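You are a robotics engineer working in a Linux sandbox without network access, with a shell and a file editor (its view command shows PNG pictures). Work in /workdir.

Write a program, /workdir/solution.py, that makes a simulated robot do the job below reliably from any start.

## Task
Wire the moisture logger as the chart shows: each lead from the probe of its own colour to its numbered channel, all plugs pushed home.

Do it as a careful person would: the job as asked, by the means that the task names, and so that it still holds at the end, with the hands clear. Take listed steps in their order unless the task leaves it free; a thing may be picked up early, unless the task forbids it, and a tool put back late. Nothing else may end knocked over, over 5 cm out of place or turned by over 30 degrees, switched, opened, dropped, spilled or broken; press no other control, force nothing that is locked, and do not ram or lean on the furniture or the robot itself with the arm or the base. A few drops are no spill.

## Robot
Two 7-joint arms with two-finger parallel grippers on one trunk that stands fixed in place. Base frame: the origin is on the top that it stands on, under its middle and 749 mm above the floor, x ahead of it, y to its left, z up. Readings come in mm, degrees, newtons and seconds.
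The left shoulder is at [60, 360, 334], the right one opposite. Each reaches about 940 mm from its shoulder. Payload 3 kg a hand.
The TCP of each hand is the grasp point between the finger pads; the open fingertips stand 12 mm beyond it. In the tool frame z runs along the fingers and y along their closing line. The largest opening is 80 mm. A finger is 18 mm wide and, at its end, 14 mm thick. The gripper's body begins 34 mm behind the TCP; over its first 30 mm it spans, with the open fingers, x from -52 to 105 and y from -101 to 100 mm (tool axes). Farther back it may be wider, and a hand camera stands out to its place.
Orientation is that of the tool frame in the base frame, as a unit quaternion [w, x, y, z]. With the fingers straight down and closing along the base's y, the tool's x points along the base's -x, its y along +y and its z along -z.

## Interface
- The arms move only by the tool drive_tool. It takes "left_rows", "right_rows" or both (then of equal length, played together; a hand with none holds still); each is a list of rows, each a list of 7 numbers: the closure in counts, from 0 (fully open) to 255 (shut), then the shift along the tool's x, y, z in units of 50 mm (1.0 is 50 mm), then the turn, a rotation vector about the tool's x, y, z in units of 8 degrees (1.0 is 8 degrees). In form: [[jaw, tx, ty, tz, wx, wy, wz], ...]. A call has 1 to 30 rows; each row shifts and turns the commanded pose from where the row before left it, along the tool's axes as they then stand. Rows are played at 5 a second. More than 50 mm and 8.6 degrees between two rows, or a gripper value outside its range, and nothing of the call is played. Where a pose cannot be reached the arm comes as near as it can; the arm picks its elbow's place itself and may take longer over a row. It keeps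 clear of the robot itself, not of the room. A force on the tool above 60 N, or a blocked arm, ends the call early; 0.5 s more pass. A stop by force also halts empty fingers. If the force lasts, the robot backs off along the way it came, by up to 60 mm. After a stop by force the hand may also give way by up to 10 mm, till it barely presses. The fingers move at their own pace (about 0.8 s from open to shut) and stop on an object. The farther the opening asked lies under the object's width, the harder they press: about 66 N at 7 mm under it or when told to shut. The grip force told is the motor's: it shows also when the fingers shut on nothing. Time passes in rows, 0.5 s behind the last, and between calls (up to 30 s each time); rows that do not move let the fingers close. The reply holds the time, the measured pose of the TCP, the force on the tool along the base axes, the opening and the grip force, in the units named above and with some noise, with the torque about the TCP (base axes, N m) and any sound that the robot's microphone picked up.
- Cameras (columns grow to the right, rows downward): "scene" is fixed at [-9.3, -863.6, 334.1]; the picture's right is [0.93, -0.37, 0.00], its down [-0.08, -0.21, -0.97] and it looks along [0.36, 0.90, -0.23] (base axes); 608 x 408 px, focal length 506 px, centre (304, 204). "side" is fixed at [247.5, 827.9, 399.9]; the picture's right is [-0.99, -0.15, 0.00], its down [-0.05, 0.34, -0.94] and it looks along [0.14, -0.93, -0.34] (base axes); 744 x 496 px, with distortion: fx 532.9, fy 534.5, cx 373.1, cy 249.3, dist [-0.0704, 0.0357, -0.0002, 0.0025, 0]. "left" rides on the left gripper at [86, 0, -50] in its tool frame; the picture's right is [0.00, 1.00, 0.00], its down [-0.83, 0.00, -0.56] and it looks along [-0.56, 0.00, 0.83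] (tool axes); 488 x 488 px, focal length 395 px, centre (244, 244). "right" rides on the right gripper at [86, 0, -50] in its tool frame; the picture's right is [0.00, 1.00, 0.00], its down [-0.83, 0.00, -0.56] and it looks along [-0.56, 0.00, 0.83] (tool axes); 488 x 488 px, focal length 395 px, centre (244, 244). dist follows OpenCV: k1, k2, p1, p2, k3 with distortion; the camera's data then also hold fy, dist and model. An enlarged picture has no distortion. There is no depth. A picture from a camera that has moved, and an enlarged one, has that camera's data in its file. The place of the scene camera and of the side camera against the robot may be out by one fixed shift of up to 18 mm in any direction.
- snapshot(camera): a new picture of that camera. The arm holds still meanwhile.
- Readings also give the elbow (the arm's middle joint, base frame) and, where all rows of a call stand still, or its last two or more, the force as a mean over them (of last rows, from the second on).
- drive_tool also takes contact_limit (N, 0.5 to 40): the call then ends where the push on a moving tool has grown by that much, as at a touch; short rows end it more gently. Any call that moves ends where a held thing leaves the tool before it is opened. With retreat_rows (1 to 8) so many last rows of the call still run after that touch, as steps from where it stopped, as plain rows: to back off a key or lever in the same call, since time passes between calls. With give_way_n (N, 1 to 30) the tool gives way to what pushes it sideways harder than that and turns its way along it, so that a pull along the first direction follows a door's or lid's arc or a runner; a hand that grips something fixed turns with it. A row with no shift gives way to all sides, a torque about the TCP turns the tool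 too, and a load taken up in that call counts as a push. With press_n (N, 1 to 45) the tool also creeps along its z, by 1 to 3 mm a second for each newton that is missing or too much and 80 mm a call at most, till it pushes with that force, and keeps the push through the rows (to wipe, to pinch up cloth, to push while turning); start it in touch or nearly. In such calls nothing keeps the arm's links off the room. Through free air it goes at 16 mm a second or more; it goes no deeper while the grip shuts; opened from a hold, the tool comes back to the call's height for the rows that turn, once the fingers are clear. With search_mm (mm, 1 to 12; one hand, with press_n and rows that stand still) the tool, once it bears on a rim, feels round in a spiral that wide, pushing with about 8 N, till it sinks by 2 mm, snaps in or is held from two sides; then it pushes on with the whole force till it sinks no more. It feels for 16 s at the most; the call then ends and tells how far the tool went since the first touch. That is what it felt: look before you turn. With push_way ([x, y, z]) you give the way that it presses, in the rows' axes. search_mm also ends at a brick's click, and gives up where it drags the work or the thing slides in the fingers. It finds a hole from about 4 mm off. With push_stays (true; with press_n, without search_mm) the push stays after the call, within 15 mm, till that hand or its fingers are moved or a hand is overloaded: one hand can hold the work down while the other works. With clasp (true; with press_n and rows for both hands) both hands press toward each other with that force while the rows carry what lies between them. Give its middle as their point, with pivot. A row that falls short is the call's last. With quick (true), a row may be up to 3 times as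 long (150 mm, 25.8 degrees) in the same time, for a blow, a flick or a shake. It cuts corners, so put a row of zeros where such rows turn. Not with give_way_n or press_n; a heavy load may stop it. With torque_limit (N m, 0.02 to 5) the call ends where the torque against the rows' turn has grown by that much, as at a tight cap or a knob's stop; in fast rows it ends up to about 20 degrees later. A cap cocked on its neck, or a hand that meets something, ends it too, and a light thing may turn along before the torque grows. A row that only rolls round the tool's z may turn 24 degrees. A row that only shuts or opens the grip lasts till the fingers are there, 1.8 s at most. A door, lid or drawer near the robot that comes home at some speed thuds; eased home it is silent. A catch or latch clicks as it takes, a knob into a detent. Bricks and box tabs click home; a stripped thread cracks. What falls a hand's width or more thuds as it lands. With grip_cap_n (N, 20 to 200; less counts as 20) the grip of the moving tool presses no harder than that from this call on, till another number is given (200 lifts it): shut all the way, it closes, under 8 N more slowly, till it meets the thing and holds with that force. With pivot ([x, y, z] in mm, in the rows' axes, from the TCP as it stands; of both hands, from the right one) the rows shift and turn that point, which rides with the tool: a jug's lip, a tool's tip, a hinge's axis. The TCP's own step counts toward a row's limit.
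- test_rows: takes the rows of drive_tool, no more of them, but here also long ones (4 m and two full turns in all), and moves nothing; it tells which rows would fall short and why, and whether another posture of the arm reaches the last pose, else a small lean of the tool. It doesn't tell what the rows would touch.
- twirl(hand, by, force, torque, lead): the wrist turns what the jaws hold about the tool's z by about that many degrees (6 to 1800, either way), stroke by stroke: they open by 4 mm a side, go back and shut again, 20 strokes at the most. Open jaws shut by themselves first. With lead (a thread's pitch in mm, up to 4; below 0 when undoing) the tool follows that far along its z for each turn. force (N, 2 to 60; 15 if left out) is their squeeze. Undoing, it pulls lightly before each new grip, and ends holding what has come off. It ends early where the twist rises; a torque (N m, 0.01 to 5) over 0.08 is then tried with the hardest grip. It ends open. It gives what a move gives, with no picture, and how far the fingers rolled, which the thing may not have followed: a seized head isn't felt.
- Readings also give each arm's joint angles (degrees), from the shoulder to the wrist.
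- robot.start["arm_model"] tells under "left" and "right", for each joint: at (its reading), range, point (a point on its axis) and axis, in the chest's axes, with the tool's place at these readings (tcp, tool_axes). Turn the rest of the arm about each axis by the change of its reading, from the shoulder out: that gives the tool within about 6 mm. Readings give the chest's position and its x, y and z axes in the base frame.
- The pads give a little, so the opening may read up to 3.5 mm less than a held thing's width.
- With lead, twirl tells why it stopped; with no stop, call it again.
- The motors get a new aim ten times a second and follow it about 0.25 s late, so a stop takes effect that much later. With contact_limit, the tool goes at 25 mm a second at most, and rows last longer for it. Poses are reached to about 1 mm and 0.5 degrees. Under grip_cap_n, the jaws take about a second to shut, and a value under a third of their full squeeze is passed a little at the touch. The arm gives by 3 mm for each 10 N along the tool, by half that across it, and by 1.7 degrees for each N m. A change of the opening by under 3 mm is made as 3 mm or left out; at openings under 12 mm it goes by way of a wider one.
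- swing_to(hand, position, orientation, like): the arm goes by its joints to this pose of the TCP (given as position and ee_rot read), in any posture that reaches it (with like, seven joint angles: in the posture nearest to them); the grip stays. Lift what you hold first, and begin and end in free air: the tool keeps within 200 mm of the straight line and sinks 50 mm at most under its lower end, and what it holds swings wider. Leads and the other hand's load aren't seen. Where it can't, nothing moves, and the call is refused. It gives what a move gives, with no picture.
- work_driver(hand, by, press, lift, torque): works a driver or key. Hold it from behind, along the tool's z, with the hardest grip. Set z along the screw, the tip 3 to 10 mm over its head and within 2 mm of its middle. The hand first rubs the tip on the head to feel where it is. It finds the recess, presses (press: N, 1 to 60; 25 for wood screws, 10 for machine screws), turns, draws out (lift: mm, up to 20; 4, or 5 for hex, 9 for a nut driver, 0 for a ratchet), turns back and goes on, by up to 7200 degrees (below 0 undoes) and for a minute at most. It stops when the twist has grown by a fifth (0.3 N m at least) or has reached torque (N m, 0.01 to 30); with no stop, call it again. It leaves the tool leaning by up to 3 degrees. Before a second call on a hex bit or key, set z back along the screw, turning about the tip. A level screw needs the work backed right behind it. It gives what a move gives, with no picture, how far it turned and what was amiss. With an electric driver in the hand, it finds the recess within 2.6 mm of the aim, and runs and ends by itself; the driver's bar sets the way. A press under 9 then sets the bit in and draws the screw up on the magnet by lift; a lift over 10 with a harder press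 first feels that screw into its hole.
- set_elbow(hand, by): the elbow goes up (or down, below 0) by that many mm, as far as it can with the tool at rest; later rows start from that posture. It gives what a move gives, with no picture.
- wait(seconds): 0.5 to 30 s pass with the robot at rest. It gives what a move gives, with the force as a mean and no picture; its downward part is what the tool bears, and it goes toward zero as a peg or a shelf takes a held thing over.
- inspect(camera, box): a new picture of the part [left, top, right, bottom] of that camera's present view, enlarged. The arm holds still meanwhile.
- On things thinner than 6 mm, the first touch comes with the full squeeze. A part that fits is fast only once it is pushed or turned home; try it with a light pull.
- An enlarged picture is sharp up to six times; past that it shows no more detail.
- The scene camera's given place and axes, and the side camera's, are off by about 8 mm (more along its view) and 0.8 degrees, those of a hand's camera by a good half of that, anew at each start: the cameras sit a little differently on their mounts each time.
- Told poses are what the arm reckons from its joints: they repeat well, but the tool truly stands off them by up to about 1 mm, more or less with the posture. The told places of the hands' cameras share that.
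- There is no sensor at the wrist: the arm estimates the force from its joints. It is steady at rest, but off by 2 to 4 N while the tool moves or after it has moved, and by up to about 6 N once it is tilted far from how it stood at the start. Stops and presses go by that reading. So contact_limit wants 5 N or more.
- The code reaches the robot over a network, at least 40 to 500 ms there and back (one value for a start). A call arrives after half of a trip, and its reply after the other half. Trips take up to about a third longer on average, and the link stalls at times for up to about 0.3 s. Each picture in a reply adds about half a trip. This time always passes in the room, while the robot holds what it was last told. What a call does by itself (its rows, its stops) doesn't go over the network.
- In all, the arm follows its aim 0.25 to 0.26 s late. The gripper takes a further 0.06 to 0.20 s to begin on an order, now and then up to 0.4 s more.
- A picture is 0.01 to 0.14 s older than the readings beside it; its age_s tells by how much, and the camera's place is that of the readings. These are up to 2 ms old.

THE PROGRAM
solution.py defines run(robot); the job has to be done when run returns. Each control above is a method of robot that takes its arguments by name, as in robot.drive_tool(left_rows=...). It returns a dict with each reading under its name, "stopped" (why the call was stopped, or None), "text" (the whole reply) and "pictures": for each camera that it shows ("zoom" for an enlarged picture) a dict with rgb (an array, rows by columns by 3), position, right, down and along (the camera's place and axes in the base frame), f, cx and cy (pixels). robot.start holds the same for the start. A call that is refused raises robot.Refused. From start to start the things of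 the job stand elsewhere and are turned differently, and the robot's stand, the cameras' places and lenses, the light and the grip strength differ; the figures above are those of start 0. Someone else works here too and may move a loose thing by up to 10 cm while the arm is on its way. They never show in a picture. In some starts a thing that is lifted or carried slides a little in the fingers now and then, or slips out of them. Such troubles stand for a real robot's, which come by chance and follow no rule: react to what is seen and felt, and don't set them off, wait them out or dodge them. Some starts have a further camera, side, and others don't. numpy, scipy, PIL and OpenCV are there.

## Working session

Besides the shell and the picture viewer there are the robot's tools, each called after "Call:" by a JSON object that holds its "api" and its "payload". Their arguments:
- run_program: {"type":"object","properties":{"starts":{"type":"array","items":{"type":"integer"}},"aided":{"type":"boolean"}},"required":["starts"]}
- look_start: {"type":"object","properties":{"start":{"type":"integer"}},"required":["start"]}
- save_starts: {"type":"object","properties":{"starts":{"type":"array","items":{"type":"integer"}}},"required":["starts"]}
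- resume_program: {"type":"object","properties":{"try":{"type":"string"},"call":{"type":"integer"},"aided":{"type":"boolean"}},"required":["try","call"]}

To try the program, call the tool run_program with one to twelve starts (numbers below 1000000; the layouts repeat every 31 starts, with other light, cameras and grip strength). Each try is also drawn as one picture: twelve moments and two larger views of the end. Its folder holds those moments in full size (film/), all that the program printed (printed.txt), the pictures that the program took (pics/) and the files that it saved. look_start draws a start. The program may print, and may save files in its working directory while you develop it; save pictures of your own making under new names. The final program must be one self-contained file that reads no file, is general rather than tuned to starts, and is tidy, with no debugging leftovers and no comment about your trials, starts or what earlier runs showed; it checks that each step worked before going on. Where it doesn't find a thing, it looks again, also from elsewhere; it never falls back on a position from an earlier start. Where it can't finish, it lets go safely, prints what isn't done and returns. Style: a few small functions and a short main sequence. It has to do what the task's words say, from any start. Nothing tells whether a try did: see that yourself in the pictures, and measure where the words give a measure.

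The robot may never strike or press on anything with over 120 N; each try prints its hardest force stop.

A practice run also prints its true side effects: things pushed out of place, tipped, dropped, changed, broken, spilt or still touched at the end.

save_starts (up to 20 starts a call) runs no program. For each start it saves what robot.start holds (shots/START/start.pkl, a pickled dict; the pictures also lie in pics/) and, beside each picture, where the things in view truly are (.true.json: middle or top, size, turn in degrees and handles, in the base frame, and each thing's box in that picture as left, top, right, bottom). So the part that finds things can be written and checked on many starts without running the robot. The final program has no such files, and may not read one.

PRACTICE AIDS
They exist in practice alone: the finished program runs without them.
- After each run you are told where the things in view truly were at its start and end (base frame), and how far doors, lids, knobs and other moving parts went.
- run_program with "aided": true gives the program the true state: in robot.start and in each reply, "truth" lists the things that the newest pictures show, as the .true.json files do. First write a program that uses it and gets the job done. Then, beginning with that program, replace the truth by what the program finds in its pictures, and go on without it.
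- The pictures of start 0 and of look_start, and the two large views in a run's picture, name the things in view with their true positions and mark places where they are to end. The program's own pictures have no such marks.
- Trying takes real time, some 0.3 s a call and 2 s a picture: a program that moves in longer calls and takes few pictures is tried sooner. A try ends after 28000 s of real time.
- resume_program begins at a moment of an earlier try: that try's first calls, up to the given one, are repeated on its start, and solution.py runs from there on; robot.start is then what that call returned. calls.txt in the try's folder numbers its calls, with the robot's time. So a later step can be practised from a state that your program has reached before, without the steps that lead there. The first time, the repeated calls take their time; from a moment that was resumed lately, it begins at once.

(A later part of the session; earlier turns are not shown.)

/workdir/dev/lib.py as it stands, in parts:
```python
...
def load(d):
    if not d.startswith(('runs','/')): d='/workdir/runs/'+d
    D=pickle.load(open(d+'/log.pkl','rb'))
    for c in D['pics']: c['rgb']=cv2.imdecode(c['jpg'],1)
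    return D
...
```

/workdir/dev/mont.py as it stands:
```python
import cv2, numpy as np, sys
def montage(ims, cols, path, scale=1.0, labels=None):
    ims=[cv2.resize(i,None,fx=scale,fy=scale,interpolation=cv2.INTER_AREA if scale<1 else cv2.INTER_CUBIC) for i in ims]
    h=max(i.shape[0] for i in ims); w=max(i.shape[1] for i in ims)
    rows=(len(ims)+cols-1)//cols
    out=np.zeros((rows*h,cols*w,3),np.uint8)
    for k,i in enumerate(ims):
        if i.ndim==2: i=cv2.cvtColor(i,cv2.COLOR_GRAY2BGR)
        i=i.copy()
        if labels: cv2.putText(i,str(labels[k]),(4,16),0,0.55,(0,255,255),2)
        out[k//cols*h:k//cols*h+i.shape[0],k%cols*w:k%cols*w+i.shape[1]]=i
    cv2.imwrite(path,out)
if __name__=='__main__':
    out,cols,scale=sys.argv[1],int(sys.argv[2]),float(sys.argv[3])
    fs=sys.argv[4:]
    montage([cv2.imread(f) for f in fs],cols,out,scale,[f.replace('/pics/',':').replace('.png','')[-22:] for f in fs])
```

View /workdir/v/a.png

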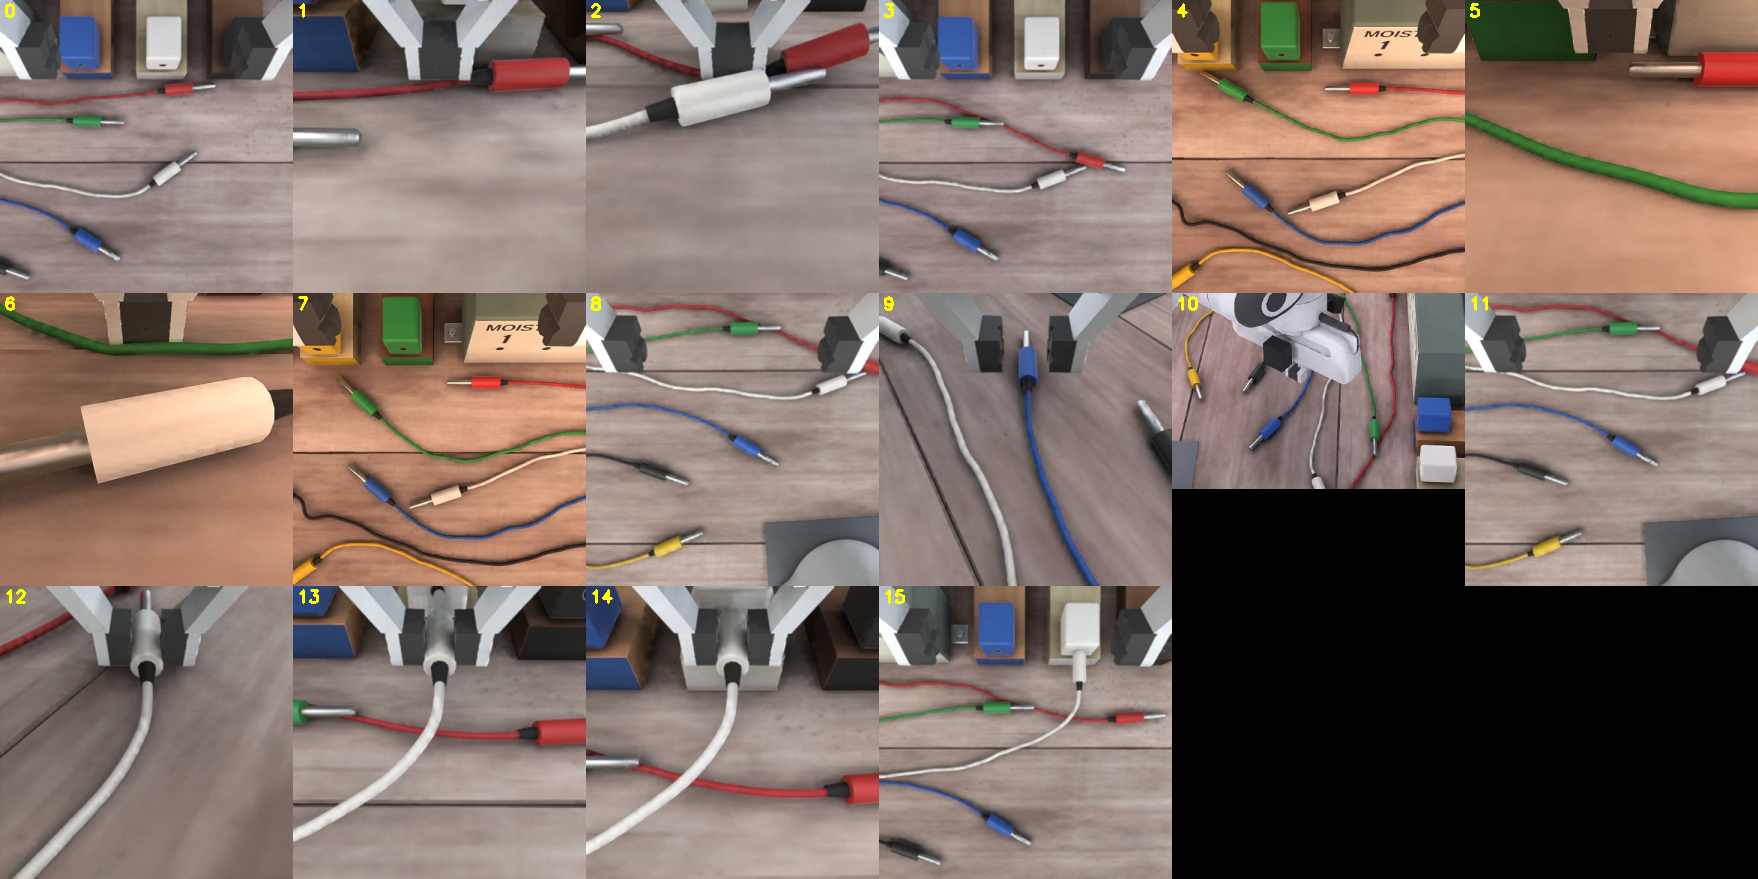

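```bash
cd /workdir && ls && cat src/a_base.py
```

```text
dev
pics
runs
shots
solution.py
src
start0
v
"""Wire the moisture logger: every lead from the probe of its colour to the channel on the chart."""
import itertools

import cv2
import numpy as np
from scipy import ndimage
from scipy.optimize import least_squares, linear_sum_assignment, minimize
from scipy.spatial.transform import Rotation

COLOURS = ("red", "yellow", "green", "blue", "white", "black")
UP = np.array([0.0, 0.0, 1.0])

SOCKET_HEIGHT = 48.0
CHANNEL_PLACES = 120.0 - 48.0 * np.arange(6)

CAMERA_PLACE = np.array([86.4, 0.0, -50.5])
CAMERA_WAY = np.array([-0.5625, 0.0, 0.8268])
LOOK_DOWN = -34.0


def heading(yaw):
    return np.array([np.cos(np.radians(yaw)), np.sin(np.radians(yaw)), 0.0])


def yaw_of(way):
    return np.degrees(np.arctan2(way[1], way[0]))


def wrap(angle, low=-180.0):
    return (angle - low) % 360.0 + low


def tool_axes(yaw, lean=0.0, roll=0.0):
    """Fingers down with the camera behind them; with lean they point ahead, toward yaw."""
    return Rotation.from_euler("ZXY", [yaw, roll, 180.0 - lean], degrees=True).as_matrix()


class Bench:
    """The work's frame: on the table under the middle of the logger's face; x into it, y to the left."""

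    def __init__(self, origin, yaw):
        self.origin, self.yaw = np.array(origin, float), yaw
        self.axes = np.array([heading(yaw), heading(yaw + 90), UP])

    def at(self, x, y, z):
        return self.origin + np.stack(np.broadcast_arrays(x, y, z), -1) @ self.axes

    def local(self, points):
        return (points - self.origin) @ self.axes.T


class View:
    """A hand camera's picture. The mount is the camera's shift and turn from its told place."""

    def __init__(self, picture, mount):
        self.picture, self.mount, self.rgb = picture, mount, picture["rgb"]

    def pose(self, mount=None):
        mount = self.mount if mount is None else mount
        axes = np.array([self.picture[k] for k in ("right", "down", "along")]).T
        turn = Rotation.from_rotvec(mount[3:], degrees=True).as_matrix()
        return self.picture["position"] + axes @ mount[:3], axes @ turn

    def project(self, points, mount=None):
        place, axes = self.pose(mount)
        seen = (points - place) @ axes
        centre = np.array([self.picture["cx"], self.picture["cy"]]) - 0.5
        return seen[..., :2] / np.maximum(seen[..., 2:], 1.0) * self.picture["f"] + centre

    def sample(self, points):
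        """The colours at a grid of points; NaN outside the picture and behind the open fingers."""
        image = self.rgb.astype(np.float32)
        image[-150:, :135] = image[-150:, -135:] = np.nan
        pixels = np.clip(self.project(points), -9, 9999).astype(np.float32)
        return cv2.remap(image, pixels, None, cv2.INTER_LINEAR, borderValue=(np.nan,) * 3)


class Arm:
    def __init__(self, robot, hand):
        self.robot, self.hand = robot, hand
        self.side = 1 if hand == "left" else -1
        self.shoulder = np.array(robot.start["arm_model"][hand]["point"][0]) + robot.start["chest position"]
        self.mount = np.zeros(6)
        self.closure = 0.0
        self.read(robot.start)

    def read(self, reply):
        self.place = np.array(reply[f"{self.hand}_position"], float)
        self.axes = Rotation.from_quat(np.roll(reply[f"{self.hand}_ee_rot"], -1)).as_matrix()
        self.force = np.array(reply[f"{self.hand}_ft_force"], float)
        self.width = reply[f"{self.hand}_grip_width"]
        self.joints = np.array(reply[f"{self.hand}_joint angles"], float)
        return reply

    def drive(self, rows, **options):
        rows = [[float(v) for v in (self.closure, *row)] for row in rows]
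        return self.read(self.robot.drive_tool(**{f"{self.hand}_rows": rows}, **options))

    def rows(self, poses, step):
        rows, place, axes = [], self.place, self.axes
        for goal, goal_axes in poses:
            turn = Rotation.from_matrix(axes.T @ goal_axes).as_rotvec(degrees=True)
            count = int(max(np.linalg.norm(goal - place) / step, np.linalg.norm(turn) / 8)) + 1
            for k in range(count):
                now = axes @ Rotation.from_rotvec(turn * k / count, degrees=True).as_matrix()
                rows.append([*((goal - place) @ now / count / 50), *(turn / count / 8)])
            place, axes = goal, goal_axes
        return rows

    def move(self, *poses, step=35.0, **options):
        """Go through the poses in straight lines; tell whether the hand got there."""
        rows = self.rows(poses, step)
        for first in range(0, len(rows), 30):
            reply = self.drive(rows[first:first + 30], **options)
            if reply["stopped"] or "out of reach" in reply["text"]:
                return False
        return True

    def swing(self, place, axes):
        bearing = yaw_of(place - self.shoulder)
        roll = wrap(self.side * (yaw_of(axes[:, 1]) - 90 - bearing), -225)
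        like = [-self.side * bearing, 0, 0, 140, 0, 50, np.clip(roll, -180, 90)]
        try:
            self.read(self.robot.swing_to(
                hand=self.hand, position=[float(v) for v in place], like=[float(v) for v in like],
                orientation=np.roll(Rotation.from_matrix(axes).as_quat(), 1).tolist()))
        except self.robot.Refused as e:
            print('refused', e)
            return False
        return np.linalg.norm(self.place - place) < 10

    def look(self):
        self.read(self.robot.wait(seconds=0.5))
        return View(self.robot.snapshot(camera=self.hand)["pictures"][self.hand], self.mount)

    def park(self):
        self.swing(self.shoulder + 380 * heading(self.side * 70) + 80 * UP, tool_axes(self.side * 50, -20))


def viewpoint(target, distance, yaw, lean, roll=0.0):
    """The tool pose at which the hand's camera has the target in the middle of its picture."""
    axes = tool_axes(yaw, lean, roll)
    return target - axes @ (CAMERA_PLACE + distance * CAMERA_WAY), axes
```

```bash
cd /workdir && cat dev/collect.py && cat dev/harness.py && cat dev/lib.py dev/show.py dev/mos.py
```

```text
def grid(xs, ys):
    return np.meshgrid(xs, ys, indexing="ij")


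def hue_masks(rgb):
    hue, saturation, value = cv2.split(cv2.cvtColor(np.nan_to_num(rgb), cv2.COLOR_RGB2HSV))
    return [(abs(wrap(hue - h)) < w) & (saturation > s) & (value > 45) for h, w, s in ((0, 12, .55), (47, 13, .65), (138, 30, .4), (222, 20, .45))]


def find_row(views):
    x, y = grid(np.arange(-200, 1000, 3.0), np.arange(-800, 800, 3.0))
    points = np.stack([x, y, np.full_like(x, 58)], -1)
    blobs = [[] for _ in range(4)]
    for view in views:
        for found, mask in zip(blobs, hue_masks(view.sample(points))):
            labels, count = ndimage.label(ndimage.distance_transform_edt(ndimage.binary_fill_holes(mask)) > 4)
            found += [points[labels == k + 1].mean(0) for k in range(count)]
    best = None
    for four in itertools.product(*blobs):
        four = np.array(four)
        middle = four.mean(0)
        _, spread, ways = np.linalg.svd(four - middle)
        along = np.sort((four - middle) @ ways[0])
        gaps = np.diff(along)
        if gaps.min() > 60 and 350 < gaps.max() < 520 and spread[1] < (best[0] if best else 25):
            inward = np.cross(ways[0], UP)
            inward *= np.sign(inward @ middle)
            centre = middle + ways[0] * (along[gaps.argmax()] + gaps.max() / 2)
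            best = spread[1], Bench((centre - 16 * inward) * [1, 1, 0] - 5 * UP, yaw_of(inward))


def dark_spots(view):
    value = view.rgb.max(2)
    count, labels, stats, middles = cv2.connectedComponentsWithStats((value < 0.55 * cv2.medianBlur(value, 31)).astype(np.uint8))
    spots = []
    for k in range(1, count):
        area = stats[k, cv2.CC_STAT_AREA]
        if 12 < area < 500:
            spread = np.cov(np.nonzero(labels == k)) + np.eye(2) / 12
            if area > 0.92 * 4 * np.pi * np.sqrt(np.linalg.det(spread)):
                spots.append(middles[k])
    return np.array(spots).reshape(-1, 2)


def match_channels(view, bench):
    spots = dark_spots(view)
    expected = view.project(bench.at(0, CHANNEL_PLACES, SOCKET_HEIGHT))
    share = np.linalg.norm(expected - expected[0], axis=1)[:, None] / np.linalg.norm(expected[5] - expected[0])
    near = [spots[np.linalg.norm(spots - end, axis=1) < 60] for end in expected[[0, 5]]]
    for first, last in itertools.product(*near):
        misses = np.linalg.norm((first + share * (last - first))[:, None] - spots, axis=2)
        if misses.min(1).max() < 5:
            return spots[misses.argmin(1)]
    return None


def adjust(bench, arms, sightings):
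    def misfit(x):
        holes = Bench(x[:3], x[3]).at(0, CHANNEL_PLACES, SOCKET_HEIGHT)
        mounts = x[4:].reshape(2, 6)
        errors = [(view.project(holes, mounts[k]) - spots).ravel() for k, view, spots in sightings]
        return np.concatenate(errors + [(mounts / [8, 8, 10, 1, 1, 1]).ravel()])
    fit = least_squares(misfit, np.r_[bench.origin, bench.yaw, arms[0].mount, arms[1].mount])
    arms[0].mount[:], arms[1].mount[:] = fit.x[4:].reshape(2, 6)
    KEEP['rms'] = fit.fun.std()
    return Bench(fit.x[:3], fit.x[3])


def run(robot):
    arms = [Arm(robot, 'left'), Arm(robot, 'right')]
    views = []
    for arm in arms: arm.move((arm.place * [1, 1, 0] + 420 * UP, arm.axes))
    TAG[0] = 'first'
    for arm in sorted(arms, key=lambda a: a.side * a.place[1]):
        arm.swing(np.array([380, arm.side * 250, 450.]), tool_axes(0, -25)); views.append(arm.look())
    bench = find_row(views)
    for x, y in ((250, 220), (560, 300)):
        if bench: break
        for arm in arms:
            arm.swing(np.array([x, arm.side * y, 450.]), tool_axes(0, -34)); views.append(arm.look())
        bench = find_row(views)
    print('rough', len(views), bench.origin, bench.yaw)
    sightings = []
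    for k, arm in enumerate(arms):
        arms[1 - k].park()
        TAG[0] = 'cal'
        for distance, turn, lean in ((300, 0, 18), (290, -35, 12), (230, 0, 25), (250, 0, -8), (290, 35, 12)):
            if arm.swing(*viewpoint(bench.at(0, 0, SOCKET_HEIGHT), distance, bench.yaw + arm.side * turn, lean)):
                view = arm.look(); spots = match_channels(view, bench)
                if spots is None: print('no match', arm.hand, turn, lean); continue
                sightings.append((k, view, spots)); bench = adjust(bench, arms, sightings)
        print(arm.hand, len(sightings), bench.origin, bench.yaw, arm.mount, KEEP['rms'])
        TAG[0] = 'chart'
        if arm.swing(*viewpoint(bench.at(190, 0, 215), 430, bench.yaw, 28)): arm.look()
        TAG[0] = 'probes'
        if arm.swing(*viewpoint(bench.at(0, arm.side * 310, SOCKET_HEIGHT), 220, bench.yaw, 8)): arm.look()
        TAG[0] = 'top'
        for y in (100, 350):
            if arm.swing(*viewpoint(bench.at(-160, arm.side * y, 0), 420, bench.yaw, LOOK_DOWN)): arm.look()
        TAG[0] = 'close'
        for x in (-90, -240):
            if arm.swing(*viewpoint(bench.at(x, arm.side * 260, 0), 220, bench.yaw + arm.side * 45, LOOK_DOWN)): arm.look()
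    KEEP.update(bench=(bench.origin, bench.yaw), mounts={a.hand: a.mount for a in arms})


# ---- development harness
import sys, pickle, time
_run = run
LOG = []
TAG = ['']
class _Spy:
    def __init__(s, robot): s._r = robot; s.start = robot.start; s.Refused = robot.Refused; s.n = 0; s.t = 0; s.truth = robot.start.get('truth'); s.f = open('trace.txt', 'w', buffering=1)
    def __getattr__(s, name):
        def call(**kw):
            s.n += 1
            who = '/'.join(f.f_code.co_name for f in _frames())
            try: r = getattr(s._r, name)(**kw)
            except s.Refused as e:
                print(s.n, name, who, 'REFUSED', e, file=s.f); raise
            s.t = r.get('t', s.t); s.truth = r.get('truth', s.truth)
            h = kw.get('hand') or ('left' if 'left_rows' in kw else 'right' if 'right_rows' in kw else None)
            extra = [l[:230] for l in r['text'].split('\n') if not l.startswith(('left_', 'right_', 'chest', 't:', 'left joints', 'right joints'))]
            for c in r['pictures'].values():
                LOG.append(dict(c, cam=kw.get('camera'), who=who, tag=TAG[0], truth=r.get('truth'), call=s.n)); extra = ['pic %d' % (len(LOG) - 1)]
            st = ' '.join('%s=%s' % (k[:5], r[h + '_' + k]) for k in ('position', 'ft_force', 'grip_width', 'joint angles')).replace(', ', ',') if h and 't' in r else ''
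            if name != 'wait': print(s.n, s.t, name, h, who, st, *extra, file=s.f)
            return r
        return call
def _frames():
    f = sys._getframe(2); out = []
    while f and f.f_code.co_name != 'run': out.append(f); f = f.f_back
    return out[::-1]
def dbg(*a):
    print('[%d %.0fs p%d]' % (SPY.n, SPY.t, len(LOG) - 1), *a)
def run(robot):
    global SPY
    real = sys.stdout; sys.stdout = open('out.txt', 'w', buffering=1); np.set_printoptions(precision=1, suppress=True, linewidth=200)
    SPY = _Spy(robot); t = time.time()
    try: _run(SPY)
    finally:
        print('real %.0f s, cpu %.0f s' % (time.time() - t, time.process_time()))
        for c in LOG: c['jpg'] = cv2.imencode('.jpg', c.pop('rgb'), [cv2.IMWRITE_JPEG_QUALITY, 97, cv2.IMWRITE_JPEG_SAMPLING_FACTOR, cv2.IMWRITE_JPEG_SAMPLING_FACTOR_444])[1]
        pickle.dump(dict(pics=LOG, **KEEP), open('log.pkl', 'wb')); sys.stdout = real
KEEP = {}
import pickle,sys,cv2,glob,numpy as np,runpy
sys.path.insert(0,'/workdir/dev')
from mont import montage
np.set_printoptions(precision=1,suppress=True,linewidth=200)
def load(d):
    if not d.startswith(('runs','/')): d='/workdir/runs/'+d
    D=pickle.load(open(d+'/log.pkl','rb'))
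    for c in D['pics']: c['rgb']=cv2.imdecode(c['jpg'],1)
    return D
def src(*files):
    g={'dbg':lambda *a:None}
    exec(compile(''.join(open(f).read() for f in files),'x','exec'),g); return g
def up(c): return np.ascontiguousarray(c['rgb'][::-1,::-1,::-1])
from lib import *
L=load(sys.argv[1])['pics']
idx=list(range(len(L)))
if len(sys.argv)>4: idx=[i for i in eval(sys.argv[4]) if i<len(L)]
def im(c):
    i=c['rgb'][...,::-1]
    return i[::-1,::-1] if i.shape[0]==i.shape[1] else cv2.resize(i,(488,488*i.shape[0]//i.shape[1]))
montage([im(L[i]) for i in idx],int(sys.argv[2]),'v/a.png',float(sys.argv[3]),idx)
from lib import *
globals().update(src('src/a_base.py'))
ims=[]
for d in sys.argv[1:]:
    D=load(d); b=Bench(*D['bench'])
    x,y=np.meshgrid(np.arange(120,-480,-1.5),np.arange(620,-620,-1.5),indexing='ij')
    P=b.at(x,y,5); acc=np.zeros(P.shape);w=np.full(x.shape,1e9)
    for c in D['pics']:
        if c['tag'] in('top','first'):
            v=View(c,D['mounts'][c['cam']]); s=v.sample(P); dd=np.linalg.norm(P-v.pose()[0],axis=-1)+(500 if c['tag']=='first' else 0); m=(dd<w)&~np.isnan(s[...,0]); acc[m]=s[m]; w[m]=dd[m]
    im=acc.astype(np.uint8)[...,::-1].copy()
    for p in ([60,360,0],[60,-360,0],[0,0,0]):
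        q=b.local(np.array(p)); cv2.circle(im,(int((620-q[1])/1.5),int((120-q[0])/1.5)),5,(255,0,255),-1)
    ims.append(im)
montage(ims,2,'v/b.png',1,sys.argv[1:])
```

```bash
cd /workdir && cat dev/exp.py && cut -c1-330 runs/009_start5/trace.txt | head -80; nproc; free -g
```

```text
def jaw(w): return 255*(1-w/80)
def drop(lean): return 12*np.cos(np.radians(lean))+9*abs(np.sin(np.radians(lean)))
def run(robot):
    L,R = Arm(robot,'left'), Arm(robot,'right'); b=Bench([478.9,-37.9,-1],-3.31)
    L.mount[:]=[-1.8,-3.4,7,.2,.5,-.2]; R.mount[:]=[1.3,.8,-8.3,.2,-.2,0]
    for arm in (L,R): arm.move((arm.place * [1, 1, 0] + 420 * UP, arm.axes))
    def top(arm,x,y): arm.closure=0; arm.move((arm.place+80*UP,arm.axes)); arm.swing(*viewpoint(b.at(x,y,0),300,b.yaw,LOOK_DOWN)); arm.look()
    for arm,o,p,q,h,lean in ((R,L,(-19,-292),(-110,-330),5,10),(L,R,(-28,182),(-110,182),14,12)):
        o.park(); top(arm,-90,p[1]); A=tool_axes(b.yaw,lean); arm.swing(b.at(*p,110),A); arm.closure=255
        arm.move((b.at(*p,110),A)); arm.move((b.at(*p,h+drop(lean)+2),A),step=15); arm.look()
        rows=arm.rows([(b.at(*q,h+drop(lean)+2),A)],8)
        arm.drive([[0]*6]*4+rows,press_n=7); arm.look(); top(arm,-90,p[1])
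    L.park(); arm=R
    top(arm,-200,-200)
    A=tool_axes(b.yaw-122,0); p=(-172,-165); arm.swing(b.at(*p,110),A); arm.closure=jaw(20); arm.move((b.at(*p,110),A)); arm.move((b.at(*p,11.5),A),step=15); arm.look()
    arm.closure=255; arm.drive([[0]*6],grip_cap_n=20); arm.move((b.at(*p,60),A),step=15); robot.inspect(camera='scene',box=[200,200,400,333])
    A=tool_axes(b.yaw-80,0); p=(-270,-165); arm.move((b.at(*p,60),A),(b.at(*p,14),A),step=15); arm.closure=jaw(20); arm.drive([[0]*6]); top(arm,-200,-200)
    p=np.array([343,-357,-1.])-12*heading(-58); A=tool_axes(-58,0); arm.swing(p+110*UP,A); arm.closure=jaw(22); arm.move((p+110*UP,A)); arm.move((p+16.5*UP,A),step=15)
    arm.closure=255; arm.drive([[0]*6],grip_cap_n=200); arm.look(); A=tool_axes(b.yaw,0); arm.move((p+80*UP,arm.axes),(b.at(-80,-310,62),A),step=15); arm.move((b.at(-56,-310,16.5+41),A)); arm.look()
    arm.drive([[0]*6]*2,press_n=45,search_mm=6,push_way=[-1,0,0]); arm.look(); arm.closure=jaw(24); arm.drive([[0]*6]); arm.move((arm.place+80*UP,arm.axes)); top(arm,-90,-250)
1 1.5 drive_tool left move/drive posit=[453.7,327.3,420.0] ft_fo=[-0.5,0.9,-0.3] grip_=80.0 joint=[0.9,-29.8,3.2,135.1,1.7,74.6,3.3]
2 3.2 drive_tool right move/drive posit=[563.3,-156.1,420.2] ft_fo=[0.6,0.4,-0.9] grip_=80.0 joint=[17.1,-3.5,4.8,109.6,0.3,73.9,21.9]
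3 6.6 swing_to left park/swing posit=[189.8,717.2,414.0] ft_fo=[0.3,-0.5,2.1] grip_=80.0 joint=[-82.0,-20.1,13.2,124.9,-2.4,93.6,-20.4]
4 8.1 drive_tool right top/move/drive posit=[564.0,-156.4,500.4] ft_fo=[-0.2,1.0,-0.6] grip_=80.0 joint=[17.0,-2.9,4.9,97.2,0.2,85.7,21.9]
5 10.3 swing_to right top/swing posit=[414.1,-326.4,208.2] ft_fo=[0.5,0.3,-1.5] grip_=80.0 joint=[7.6,-1.5,-4.2,138.3,3.8,77.1,4.6]
7 11.6 snapshot None top/look  pic 0
8 14.9 swing_to right swing posit=[443.4,-328.0,108.7] ft_fo=[2.3,0.9,-2.3] grip_=80.0 joint=[6.9,0.8,-4.3,164.5,-11.8,4.9,17.6]
9 16.4 drive_tool right move/drive posit=[442.6,-328.9,108.9] ft_fo=[2.0,0.6,-1.1] grip_=0.0 joint=[6.8,0.7,-4.5,164.8,-13.0,4.4,18.4]
10 18.5 drive_tool right move/drive posit=[443.1,-328.2,19.8] ft_fo=[0.6,1.2,-0.6] grip_=0.0 joint=[15.6,22.9,-14.2,159.5,-19.9,-12.7,26.1]
12 19.9 snapshot None look  pic 1
13 24.6 drive_tool right drive posit=[355.0,-360.3,14.4] ft_fo=[7.6,2.8,12.3] grip_=0.0 joint=[17.8,24.6,-21.0,172.8,-18.1,-28.1,19.3]
15 25.9 snapshot None look  pic 2
16 29.5 drive_tool right top/move/drive posit=[352.3,-361.4,89.5] ft_fo=[-0.1,1.0,-1.1] grip_=80.0 joint=[-70.1,-3.7,90.7,170.0,85.1,0.0,-61.1]
17 33.2 swing_to right top/swing posit=[414.7,-326.8,209.0] ft_fo=[1.0,1.1,-1.2] grip_=80.0 joint=[-14.6,-1.6,18.0,138.1,4.2,77.3,4.5]
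19 34.5 snapshot None top/look  pic 3
20 38.0 swing_to right park/swing posit=[189.3,-717.4,414.0] ft_fo=[1.0,-0.3,-1.2] grip_=80.0 joint=[-82.2,-20.3,13.3,125.1,-2.4,93.4,-20.3]
21 39.5 drive_tool left top/move/drive posit=[189.4,716.8,493.5] ft_fo=[1.2,0.6,1.0] grip_=80.0 joint=[-80.9,-19.5,11.7,112.9,-3.2,105.1,-21.1]
22 43.0 swing_to left top/swing posit=[441.5,145.8,208.5] ft_fo=[0.5,0.1,1.6] grip_=80.0 joint=[0.1,10.6,24.9,123.9,8.2,78.4,18.4]
24 44.4 snapshot None top/look  pic 4
25 47.7 swing_to left swing posit=[481.1,170.6,113.3] ft_fo=[1.1,2.5,2.2] grip_=78.5 joint=[8.5,9.3,12.1,149.0,-38.3,13.6,60.4] stops so far: 1, the hardest at 67 N stopped (left hand): the force on the tool passed its limit at 67 N (the readings are from after the stop); the commanded pose is now the measured one
26 49.3 drive_tool left move/drive posit=[459.1,143.5,108.0] ft_fo=[-0.1,1.0,1.6] grip_=0.0 joint=[8.7,9.7,15.0,150.8,-37.3,10.4,54.6] stops so far: 1, the hardest at 67 N
27 51.4 drive_tool left move/drive posit=[461.4,146.0,28.2] ft_fo=[-0.7,0.2,0.4] grip_=0.0 joint=[24.5,25.0,-4.6,143.1,-60.5,1.7,77.7] stops so far: 1, the hardest at 67 N
29 52.7 snapshot None look  pic 5
30 57.1 drive_tool left drive posit=[386.0,149.2,12.5] ft_fo=[8.4,1.5,14.5] grip_=0.0 joint=[71.6,34.2,-45.6,150.8,-67.1,-19.0,98.1] stops so far: 1, the hardest at 67 N
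32 58.5 snapshot None look  pic 6
33 60.4 drive_tool left top/move/drive posit=[383.3,150.4,87.9] ft_fo=[1.3,1.0,1.1] grip_=79.6 joint=[40.9,6.5,-15.6,160.3,-50.6,3.4,72.4] stops so far: 1, the hardest at 67 N
34 63.2 swing_to left top/swing posit=[441.3,146.2,209.2] ft_fo=[1.0,-0.4,1.3] grip_=79.6 joint=[3.3,10.0,21.6,124.2,8.6,78.2,18.0] stops so far: 1, the hardest at 67 N
36 64.6 snapshot None top/look  pic 7
37 68.6 swing_to left park/swing posit=[189.7,716.5,414.1] ft_fo=[0.1,0.8,0.6] grip_=79.6 joint=[-82.2,-20.3,13.2,125.1,-2.2,93.4,-20.3] stops so far: 1, the hardest at 67 N
38 70.0 drive_tool right top/move/drive posit=[189.6,-716.6,494.1] ft_fo=[1.5,0.0,-0.5] grip_=80.0 joint=[-81.0,-19.6,11.8,112.9,-3.2,105.0,-20.9] stops so far: 1, the hardest at 67 N
39 74.4 swing_to right top/swing posit=[309.6,-228.3,208.6] ft_fo=[0.4,-0.9,-2.4] grip_=80.0 joint=[34.6,-16.0,-15.2,154.1,9.8,73.0,19.0] stops so far: 1, the hardest at 67 N
41 75.8 snapshot None top/look  pic 8
42 81.9 swing_to right swing posit=[297.8,-192.8,108.9] ft_fo=[-0.2,0.2,-0.4] grip_=80.0 joint=[73.4,-15.9,-50.1,173.7,-36.2,20.6,-175.8] stops so far: 1, the hardest at 67 N
43 83.5 drive_tool right move/drive posit=[297.7,-192.6,108.9] ft_fo=[0.0,0.2,-0.4] grip_=19.8 joint=[72.7,-15.7,-49.2,173.6,-37.2,20.6,-174.5] stops so far: 1, the hardest at 67 N
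44 85.1 drive_tool right move/drive posit=[297.6,-193.2,71.4] ft_fo=[-1.1,0.0,-1.4] grip_=19.8 joint=[112.5,-2.4,-84.2,173.9,-21.2,6.5,-185.1] right hand out of reach, approached as far as the arm can: row 3 (row 3: joint 4 at its end (1 is at the shoulder); short by 4.0 mm and 0.0 degrees) stops so far: 1, the hardest at 67 N
46 86.5 snapshot None look  pic 9
47 89.1 drive_tool right drive posit=[297.4,-193.1,71.3] ft_fo=[-1.2,0.2,-1.2] grip_=0.0 joint=[112.6,-2.3,-84.1,174.0,-21.0,6.4,-185.2] stops so far: 1, the hardest at 67 N
48 90.2 drive_tool right move/drive posit=[297.6,-192.9,70.3] ft_fo=[-1.6,0.3,-0.4] grip_=0.0 joint=[119.4,-2.2,-91.0,173.9,-21.1,6.2,-185.1] right hand out of reach, approached as far as the arm can: row 1 (row 1: joint 4 at its end (1 is at the shoulder); short by 11.0 mm and 0.0 degrees) stops so far: 1, the hardest at 67 N
49 90.2 inspect None   pic 10
50 91.8 drive_tool right move/drive posit=[297.6,-192.9,70.3] ft_fo=[-1.6,0.1,-0.6] grip_=0.0 joint=[119.4,-2.2,-90.9,173.9,-21.1,6.2,-185.1] right hand out of reach, approached as far as the arm can: row 1 (row 1: the arm would meet the robot's body; short by 14.0 mm and 6.0 degrees) stops so far: 1, the hardest at 67 N
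51 93.3 drive_tool right drive posit=[297.7,-192.5,70.3] ft_fo=[-1.6,1.0,-0.4] grip_=20.0 joint=[120.3,-2.1,-91.5,173.9,-20.5,6.2,-185.9] stops so far: 1, the hardest at 67 N
52 96.1 drive_tool right top/move/drive posit=[297.2,-191.4,149.8] ft_fo=[1.4,0.6,-1.4] grip_=80.0 joint=[77.5,-34.0,-56.3,172.3,-47.9,38.7,-167.9] stops so far: 1, the hardest at 67 N
53 102.2 swing_to right top/swing posit=[309.5,-228.2,208.9] ft_fo=[0.8,-0.1,-0.9] grip_=80.0 joint=[36.4,-16.3,-17.0,154.2,9.4,72.8,19.4] stops so far: 1, the hardest at 67 N
55 103.6 snapshot None top/look  pic 11
56 107.5 swing_to right swing posit=[336.6,-347.4,109.0] ft_fo=[-0.5,0.1,-0.5] grip_=80.0 joint=[-46.6,-25.2,67.8,173.8,57.1,28.0,23.3] stops so far: 1, the hardest at 67 N
57 109.1 drive_tool right move/drive posit=[336.2,-345.8,108.8] ft_fo=[0.2,1.2,-0.2] grip_=65.6 joint=[-46.6,-25.5,67.9,173.6,56.5,28.7,24.1] stops so far: 1, the hardest at 67 N
58 112.0 drive_tool right move/drive posit=[337.0,-347.4,15.0] ft_fo=[0.1,0.8,-0.3] grip_=23.9 joint=[-119.5,-23.7,144.6,161.4,94.4,13.1,-9.3] stops so far: 1, the hardest at 67 N
59 113.3 drive_tool right drive posit=[337.0,-347.4,15.3] ft_fo=[0.2,0.7,-0.3] grip_=12.4 joint=[-119.5,-23.7,144.5,161.5,94.4,13.1,-9.3] stops so far: 1, the hardest at 67 N
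61 114.8 snapshot None look  pic 12
62 118.9 drive_tool right move/drive posit=[381.6,-342.8,61.0] ft_fo=[1.4,0.7,0.1] grip_=12.4 joint=[-123.2,-9.0,137.4,166.1,41.3,9.5,-22.9] stops so far: 1, the hardest at 67 N
63 120.1 drive_tool right move/drive posit=[404.9,-344.9,56.8] ft_fo=[0.0,0.7,-1.6] grip_=12.4 joint=[-126.0,-13.1,139.8,161.6,44.4,11.6,-26.1] stops so far: 1, the hardest at 67 N
65 121.4 snapshot None look  pic 13
66 128.3 drive_tool right drive posit=[438.6,-345.9,56.8] ft_fo=[-1.9,1.5,-0.8] grip_=12.4 joint=[-126.4,-17.4,138.0,155.1,43.4,17.7,-26.3] the right tool went since the first touch: [18.3, -0.9, 0.0] heard: snap stops so far: 1, the hardest at 67 N stopped in row 2 (right hand): it sank and bears again, or is held from two side
68 129.8 snapshot None look  pic 14
69 131.5 drive_tool right drive posit=[438.7,-345.9,56.8] ft_fo=[0.0,0.9,-0.6] grip_=24.4 joint=[-126.4,-17.4,138.0,155.1,43.5,17.7,-26.3] stops so far: 1, the hardest at 67 N
70 133.3 drive_tool right move/drive posit=[438.9,-346.2,137.1] ft_fo=[0.5,-0.5,-0.7] grip_=24.4 joint=[-113.3,12.2,110.5,158.4,-23.5,29.3,21.8] stops so far: 1, the hardest at 67 N
71 134.9 drive_tool right top/move/drive posit=[438.6,-346.9,217.5] ft_fo=[0.4,-1.0,-1.1] grip_=79.9 joint=[-126.5,29.3,125.5,155.3,-31.6,48.7,28.5] stops so far: 1, the hardest at 67 N
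72 139.9 swing_to right top/swing posit=[416.9,-284.7,209.2] ft_fo=[1.2,-0.1,-2.3] grip_=79.9 joint=[-6.5,-0.4,15.1,136.8,6.8,77.2,8.2] stops so far: 1, the hardest at 67 N
74 141.2 snapshot None top/look  pic 15
2
               total        used        free      shared  buff/cache   available
Mem:               3           0           3           0           0           3
Swap:              0           0           0
```

```bash
cd /workdir && python3 -c "
import pickle,numpy as np,json,glob
np.set_printoptions(precision=2,suppress=True,linewidth=200)
S=pickle.load(open('shots/0/start.pkl','rb'))
for h in ('left','right'):
    m=S['arm_model'][h]
    for k,v in m.items(): print(h,k,np.array(v).tolist())
print(glob.glob('shots/0/pics/*'))
T=json.load(open(glob.glob('shots/0/pics/*scene.true.json')[0]))
print(json.dumps(T)[:1800])
"; ls dev v
```

```text
left at [6.86, -15.88, 5.64, 139.88, 1.83, 55.94, 11.24]
left range [[-164.0, 164.0], [-99.0, 99.0], [-164.0, 164.0], [6.0, 174.0], [-164.0, 164.0], [-33.0, 179.0], [-209.0, 119.0]]
left point [[60.0, 360.0, 0.0], [60.0, 360.0, 0.0], [-25.9, 370.3, 304.0], [51.6, 352.9, 326.4], [408.4, 279.2, 179.7], [408.4, 279.2, 179.7], [494.7, 262.1, 72.7]]
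left axis [[0.0, 0.0, -1.0], [0.1195, 0.9928, 0.0], [0.2717, -0.0327, -0.9618], [0.2127, 0.9767, 0.0269], [-0.8126, 0.1616, 0.56], [0.1953, 0.9807, 0.0005], [-0.0002, -0.0005, 1.0]]
left slides [False, False, False, False, False, False, False]
left tcp [494.7, 262.1, -27.3]
left tool_axes [[-1.0, 0.0004, -0.0002], [0.0004, 1.0, 0.0005], [0.0002, 0.0005, -1.0]]
right at [16.48, 16.19, 4.04, 104.7, -1.32, 59.17, 21.05]
right range [[-164.0, 164.0], [-99.0, 99.0], [-164.0, 164.0], [6.0, 174.0], [-164.0, 164.0], [-33.0, 179.0], [-209.0, 119.0]]
right point [[60.0, -360.0, 0.0], [60.0, -360.0, 0.0], [144.5, -335.0, 303.5], [218.6, -307.0, 280.5], [566.5, -175.3, 154.4], [566.5, -175.3, 154.4], [648.6, -143.8, 47.4]]
right axis [[0.0, 0.0, 1.0], [-0.2836, 0.9589, 0.0], [0.2674, 0.0791, 0.9603], [-0.3478, 0.9374, 0.0196], [0.8013, 0.3081, -0.5128], [-0.3589, 0.9334, -0.0002], [-0.0003, -0.0003, -1.0]]
right slides [False, False, False, False, False, False, False]
right tcp [648.6, -143.8, -52.6]
right tool_axes [[-1.0, 0.0003, 0.0003], [0.0003, 1.0, -0.0003], [-0.0003, -0.0003, -1.0]]
['shots/0/pics/000_scene.png', 'shots/0/pics/000_left.json', 'shots/0/pics/000_left.png', 'shots/0/pics/000_side.true.json', 'shots/0/pics/000_scene.json', 'shots/0/pics/000_scene.true.json', 'shots/0/pics/000_right.true.json', 'shots/0/pics/000_right.png', 'shots/0/pics/000_left.true.json', 'shots/0/pics/000_side.json', 'shots/0/pics/000_right.json', 'shots/0/pics/000_side.png']
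{"time_s": 0.0, "things": [{"name": "red lead", "centre": [427.0, -109.0, -6.0], "corners": [[444.0, -339.0, -2.0], [378.0, 118.0, -2.0], [378.0, 118.0, -2.0], [444.0, -339.0, -2.0]], "top_z": -2.0, "box": [311, 245, 476, 332]}, {"name": "red plug", "centre": [367.0, 151.0, -2.0], "size": [14.0, 14.0, 74.0], "yaw": -161.0, "tilt": 90, "foot_top_z": [-10.0, 6.0], "box": [290, 237, 312, 248]}, {"name": "red plug", "centre": [438.0, -373.0, -2.0], "size": [14.0, 14.0, 74.0], "yaw": -9.0, "tilt": 90, "foot_top_z": [-10.0, 6.0], "box": [475, 329, 509, 359]}, {"name": "yellow lead", "centre": [198.0, -20.0, -6.0], "corners": [[243.0, -248.0, -2.0], [176.0, 209.0, -2.0], [176.0, 209.0, -2.0], [243.0, -248.0, -2.0]], "top_z": -2.0, "box": [253, 285, 318, 328]}, {"name": "yellow plug", "centre": [170.0, 243.0, -2.0], "size": [14.0, 14.0, 74.0], "yaw": -171.0, "tilt": 90, "foot_top_z": [-10.0, 6.0]}, {"name": "yellow plug", "centre": [249.0, -283.0, -2.0], "size": [14.0, 14.0, 74.0], "yaw": 11.0, "tilt": 90, "foot_top_z": [-10.0, 6.0], "box": [317, 325, 351, 350]}, {"name": "green lead", "centre": [435.0, 76.0, -6.0], "corners": [[487.0, -149.0, -2.0], [385.0, 298.0, -2.0], [385.0, 298.0, -2.0], [487.0, -149.0, -2.0]], "top_z": -2.0, "box": [287, 225, 423, 282]}, {"name": "green plug", "centre": [367.0, 328.0, -2.0], "size": [14.0, 14.0, 74.0], "yaw": -151.0, "tilt": 90, "foot_top_z": [-11.0, 7.0], "box": [265, 220, 287, 228]}, {"name": "green plug", "centre": [497.0, -183.0, -2.0], "size": [14.0, 14.0, 74.0], "yaw": 17.0, "tilt": 90, "foot_top_z": [-10.0, 6.0], "box": [423, 279, 460, 295]}, {"name": "blue lead", "centre": [318.0, -96.0, -6.0], "corners": [[352.0, -327.0, -2.0], [286.0, 135.0, -2.0], [286.0, 135.0, -2.0], [352.0, -327.0, -2.0]], "top_z": -2.0, "box": [268, 248, 4
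dev:
M0.pkl
M1.pkl
ba.py
ba2.py
base.py
collect.py
exp.py
harness.py
lib.py
m1.py
m2.py
m3.py
mont.py
mos.py
show.py

v:
a.png
b.png
```

```bash
cd /workdir && python3 dev/mos.py 008_start1 008_start3 008_start5 008_start10
```

```text
(no output)
```

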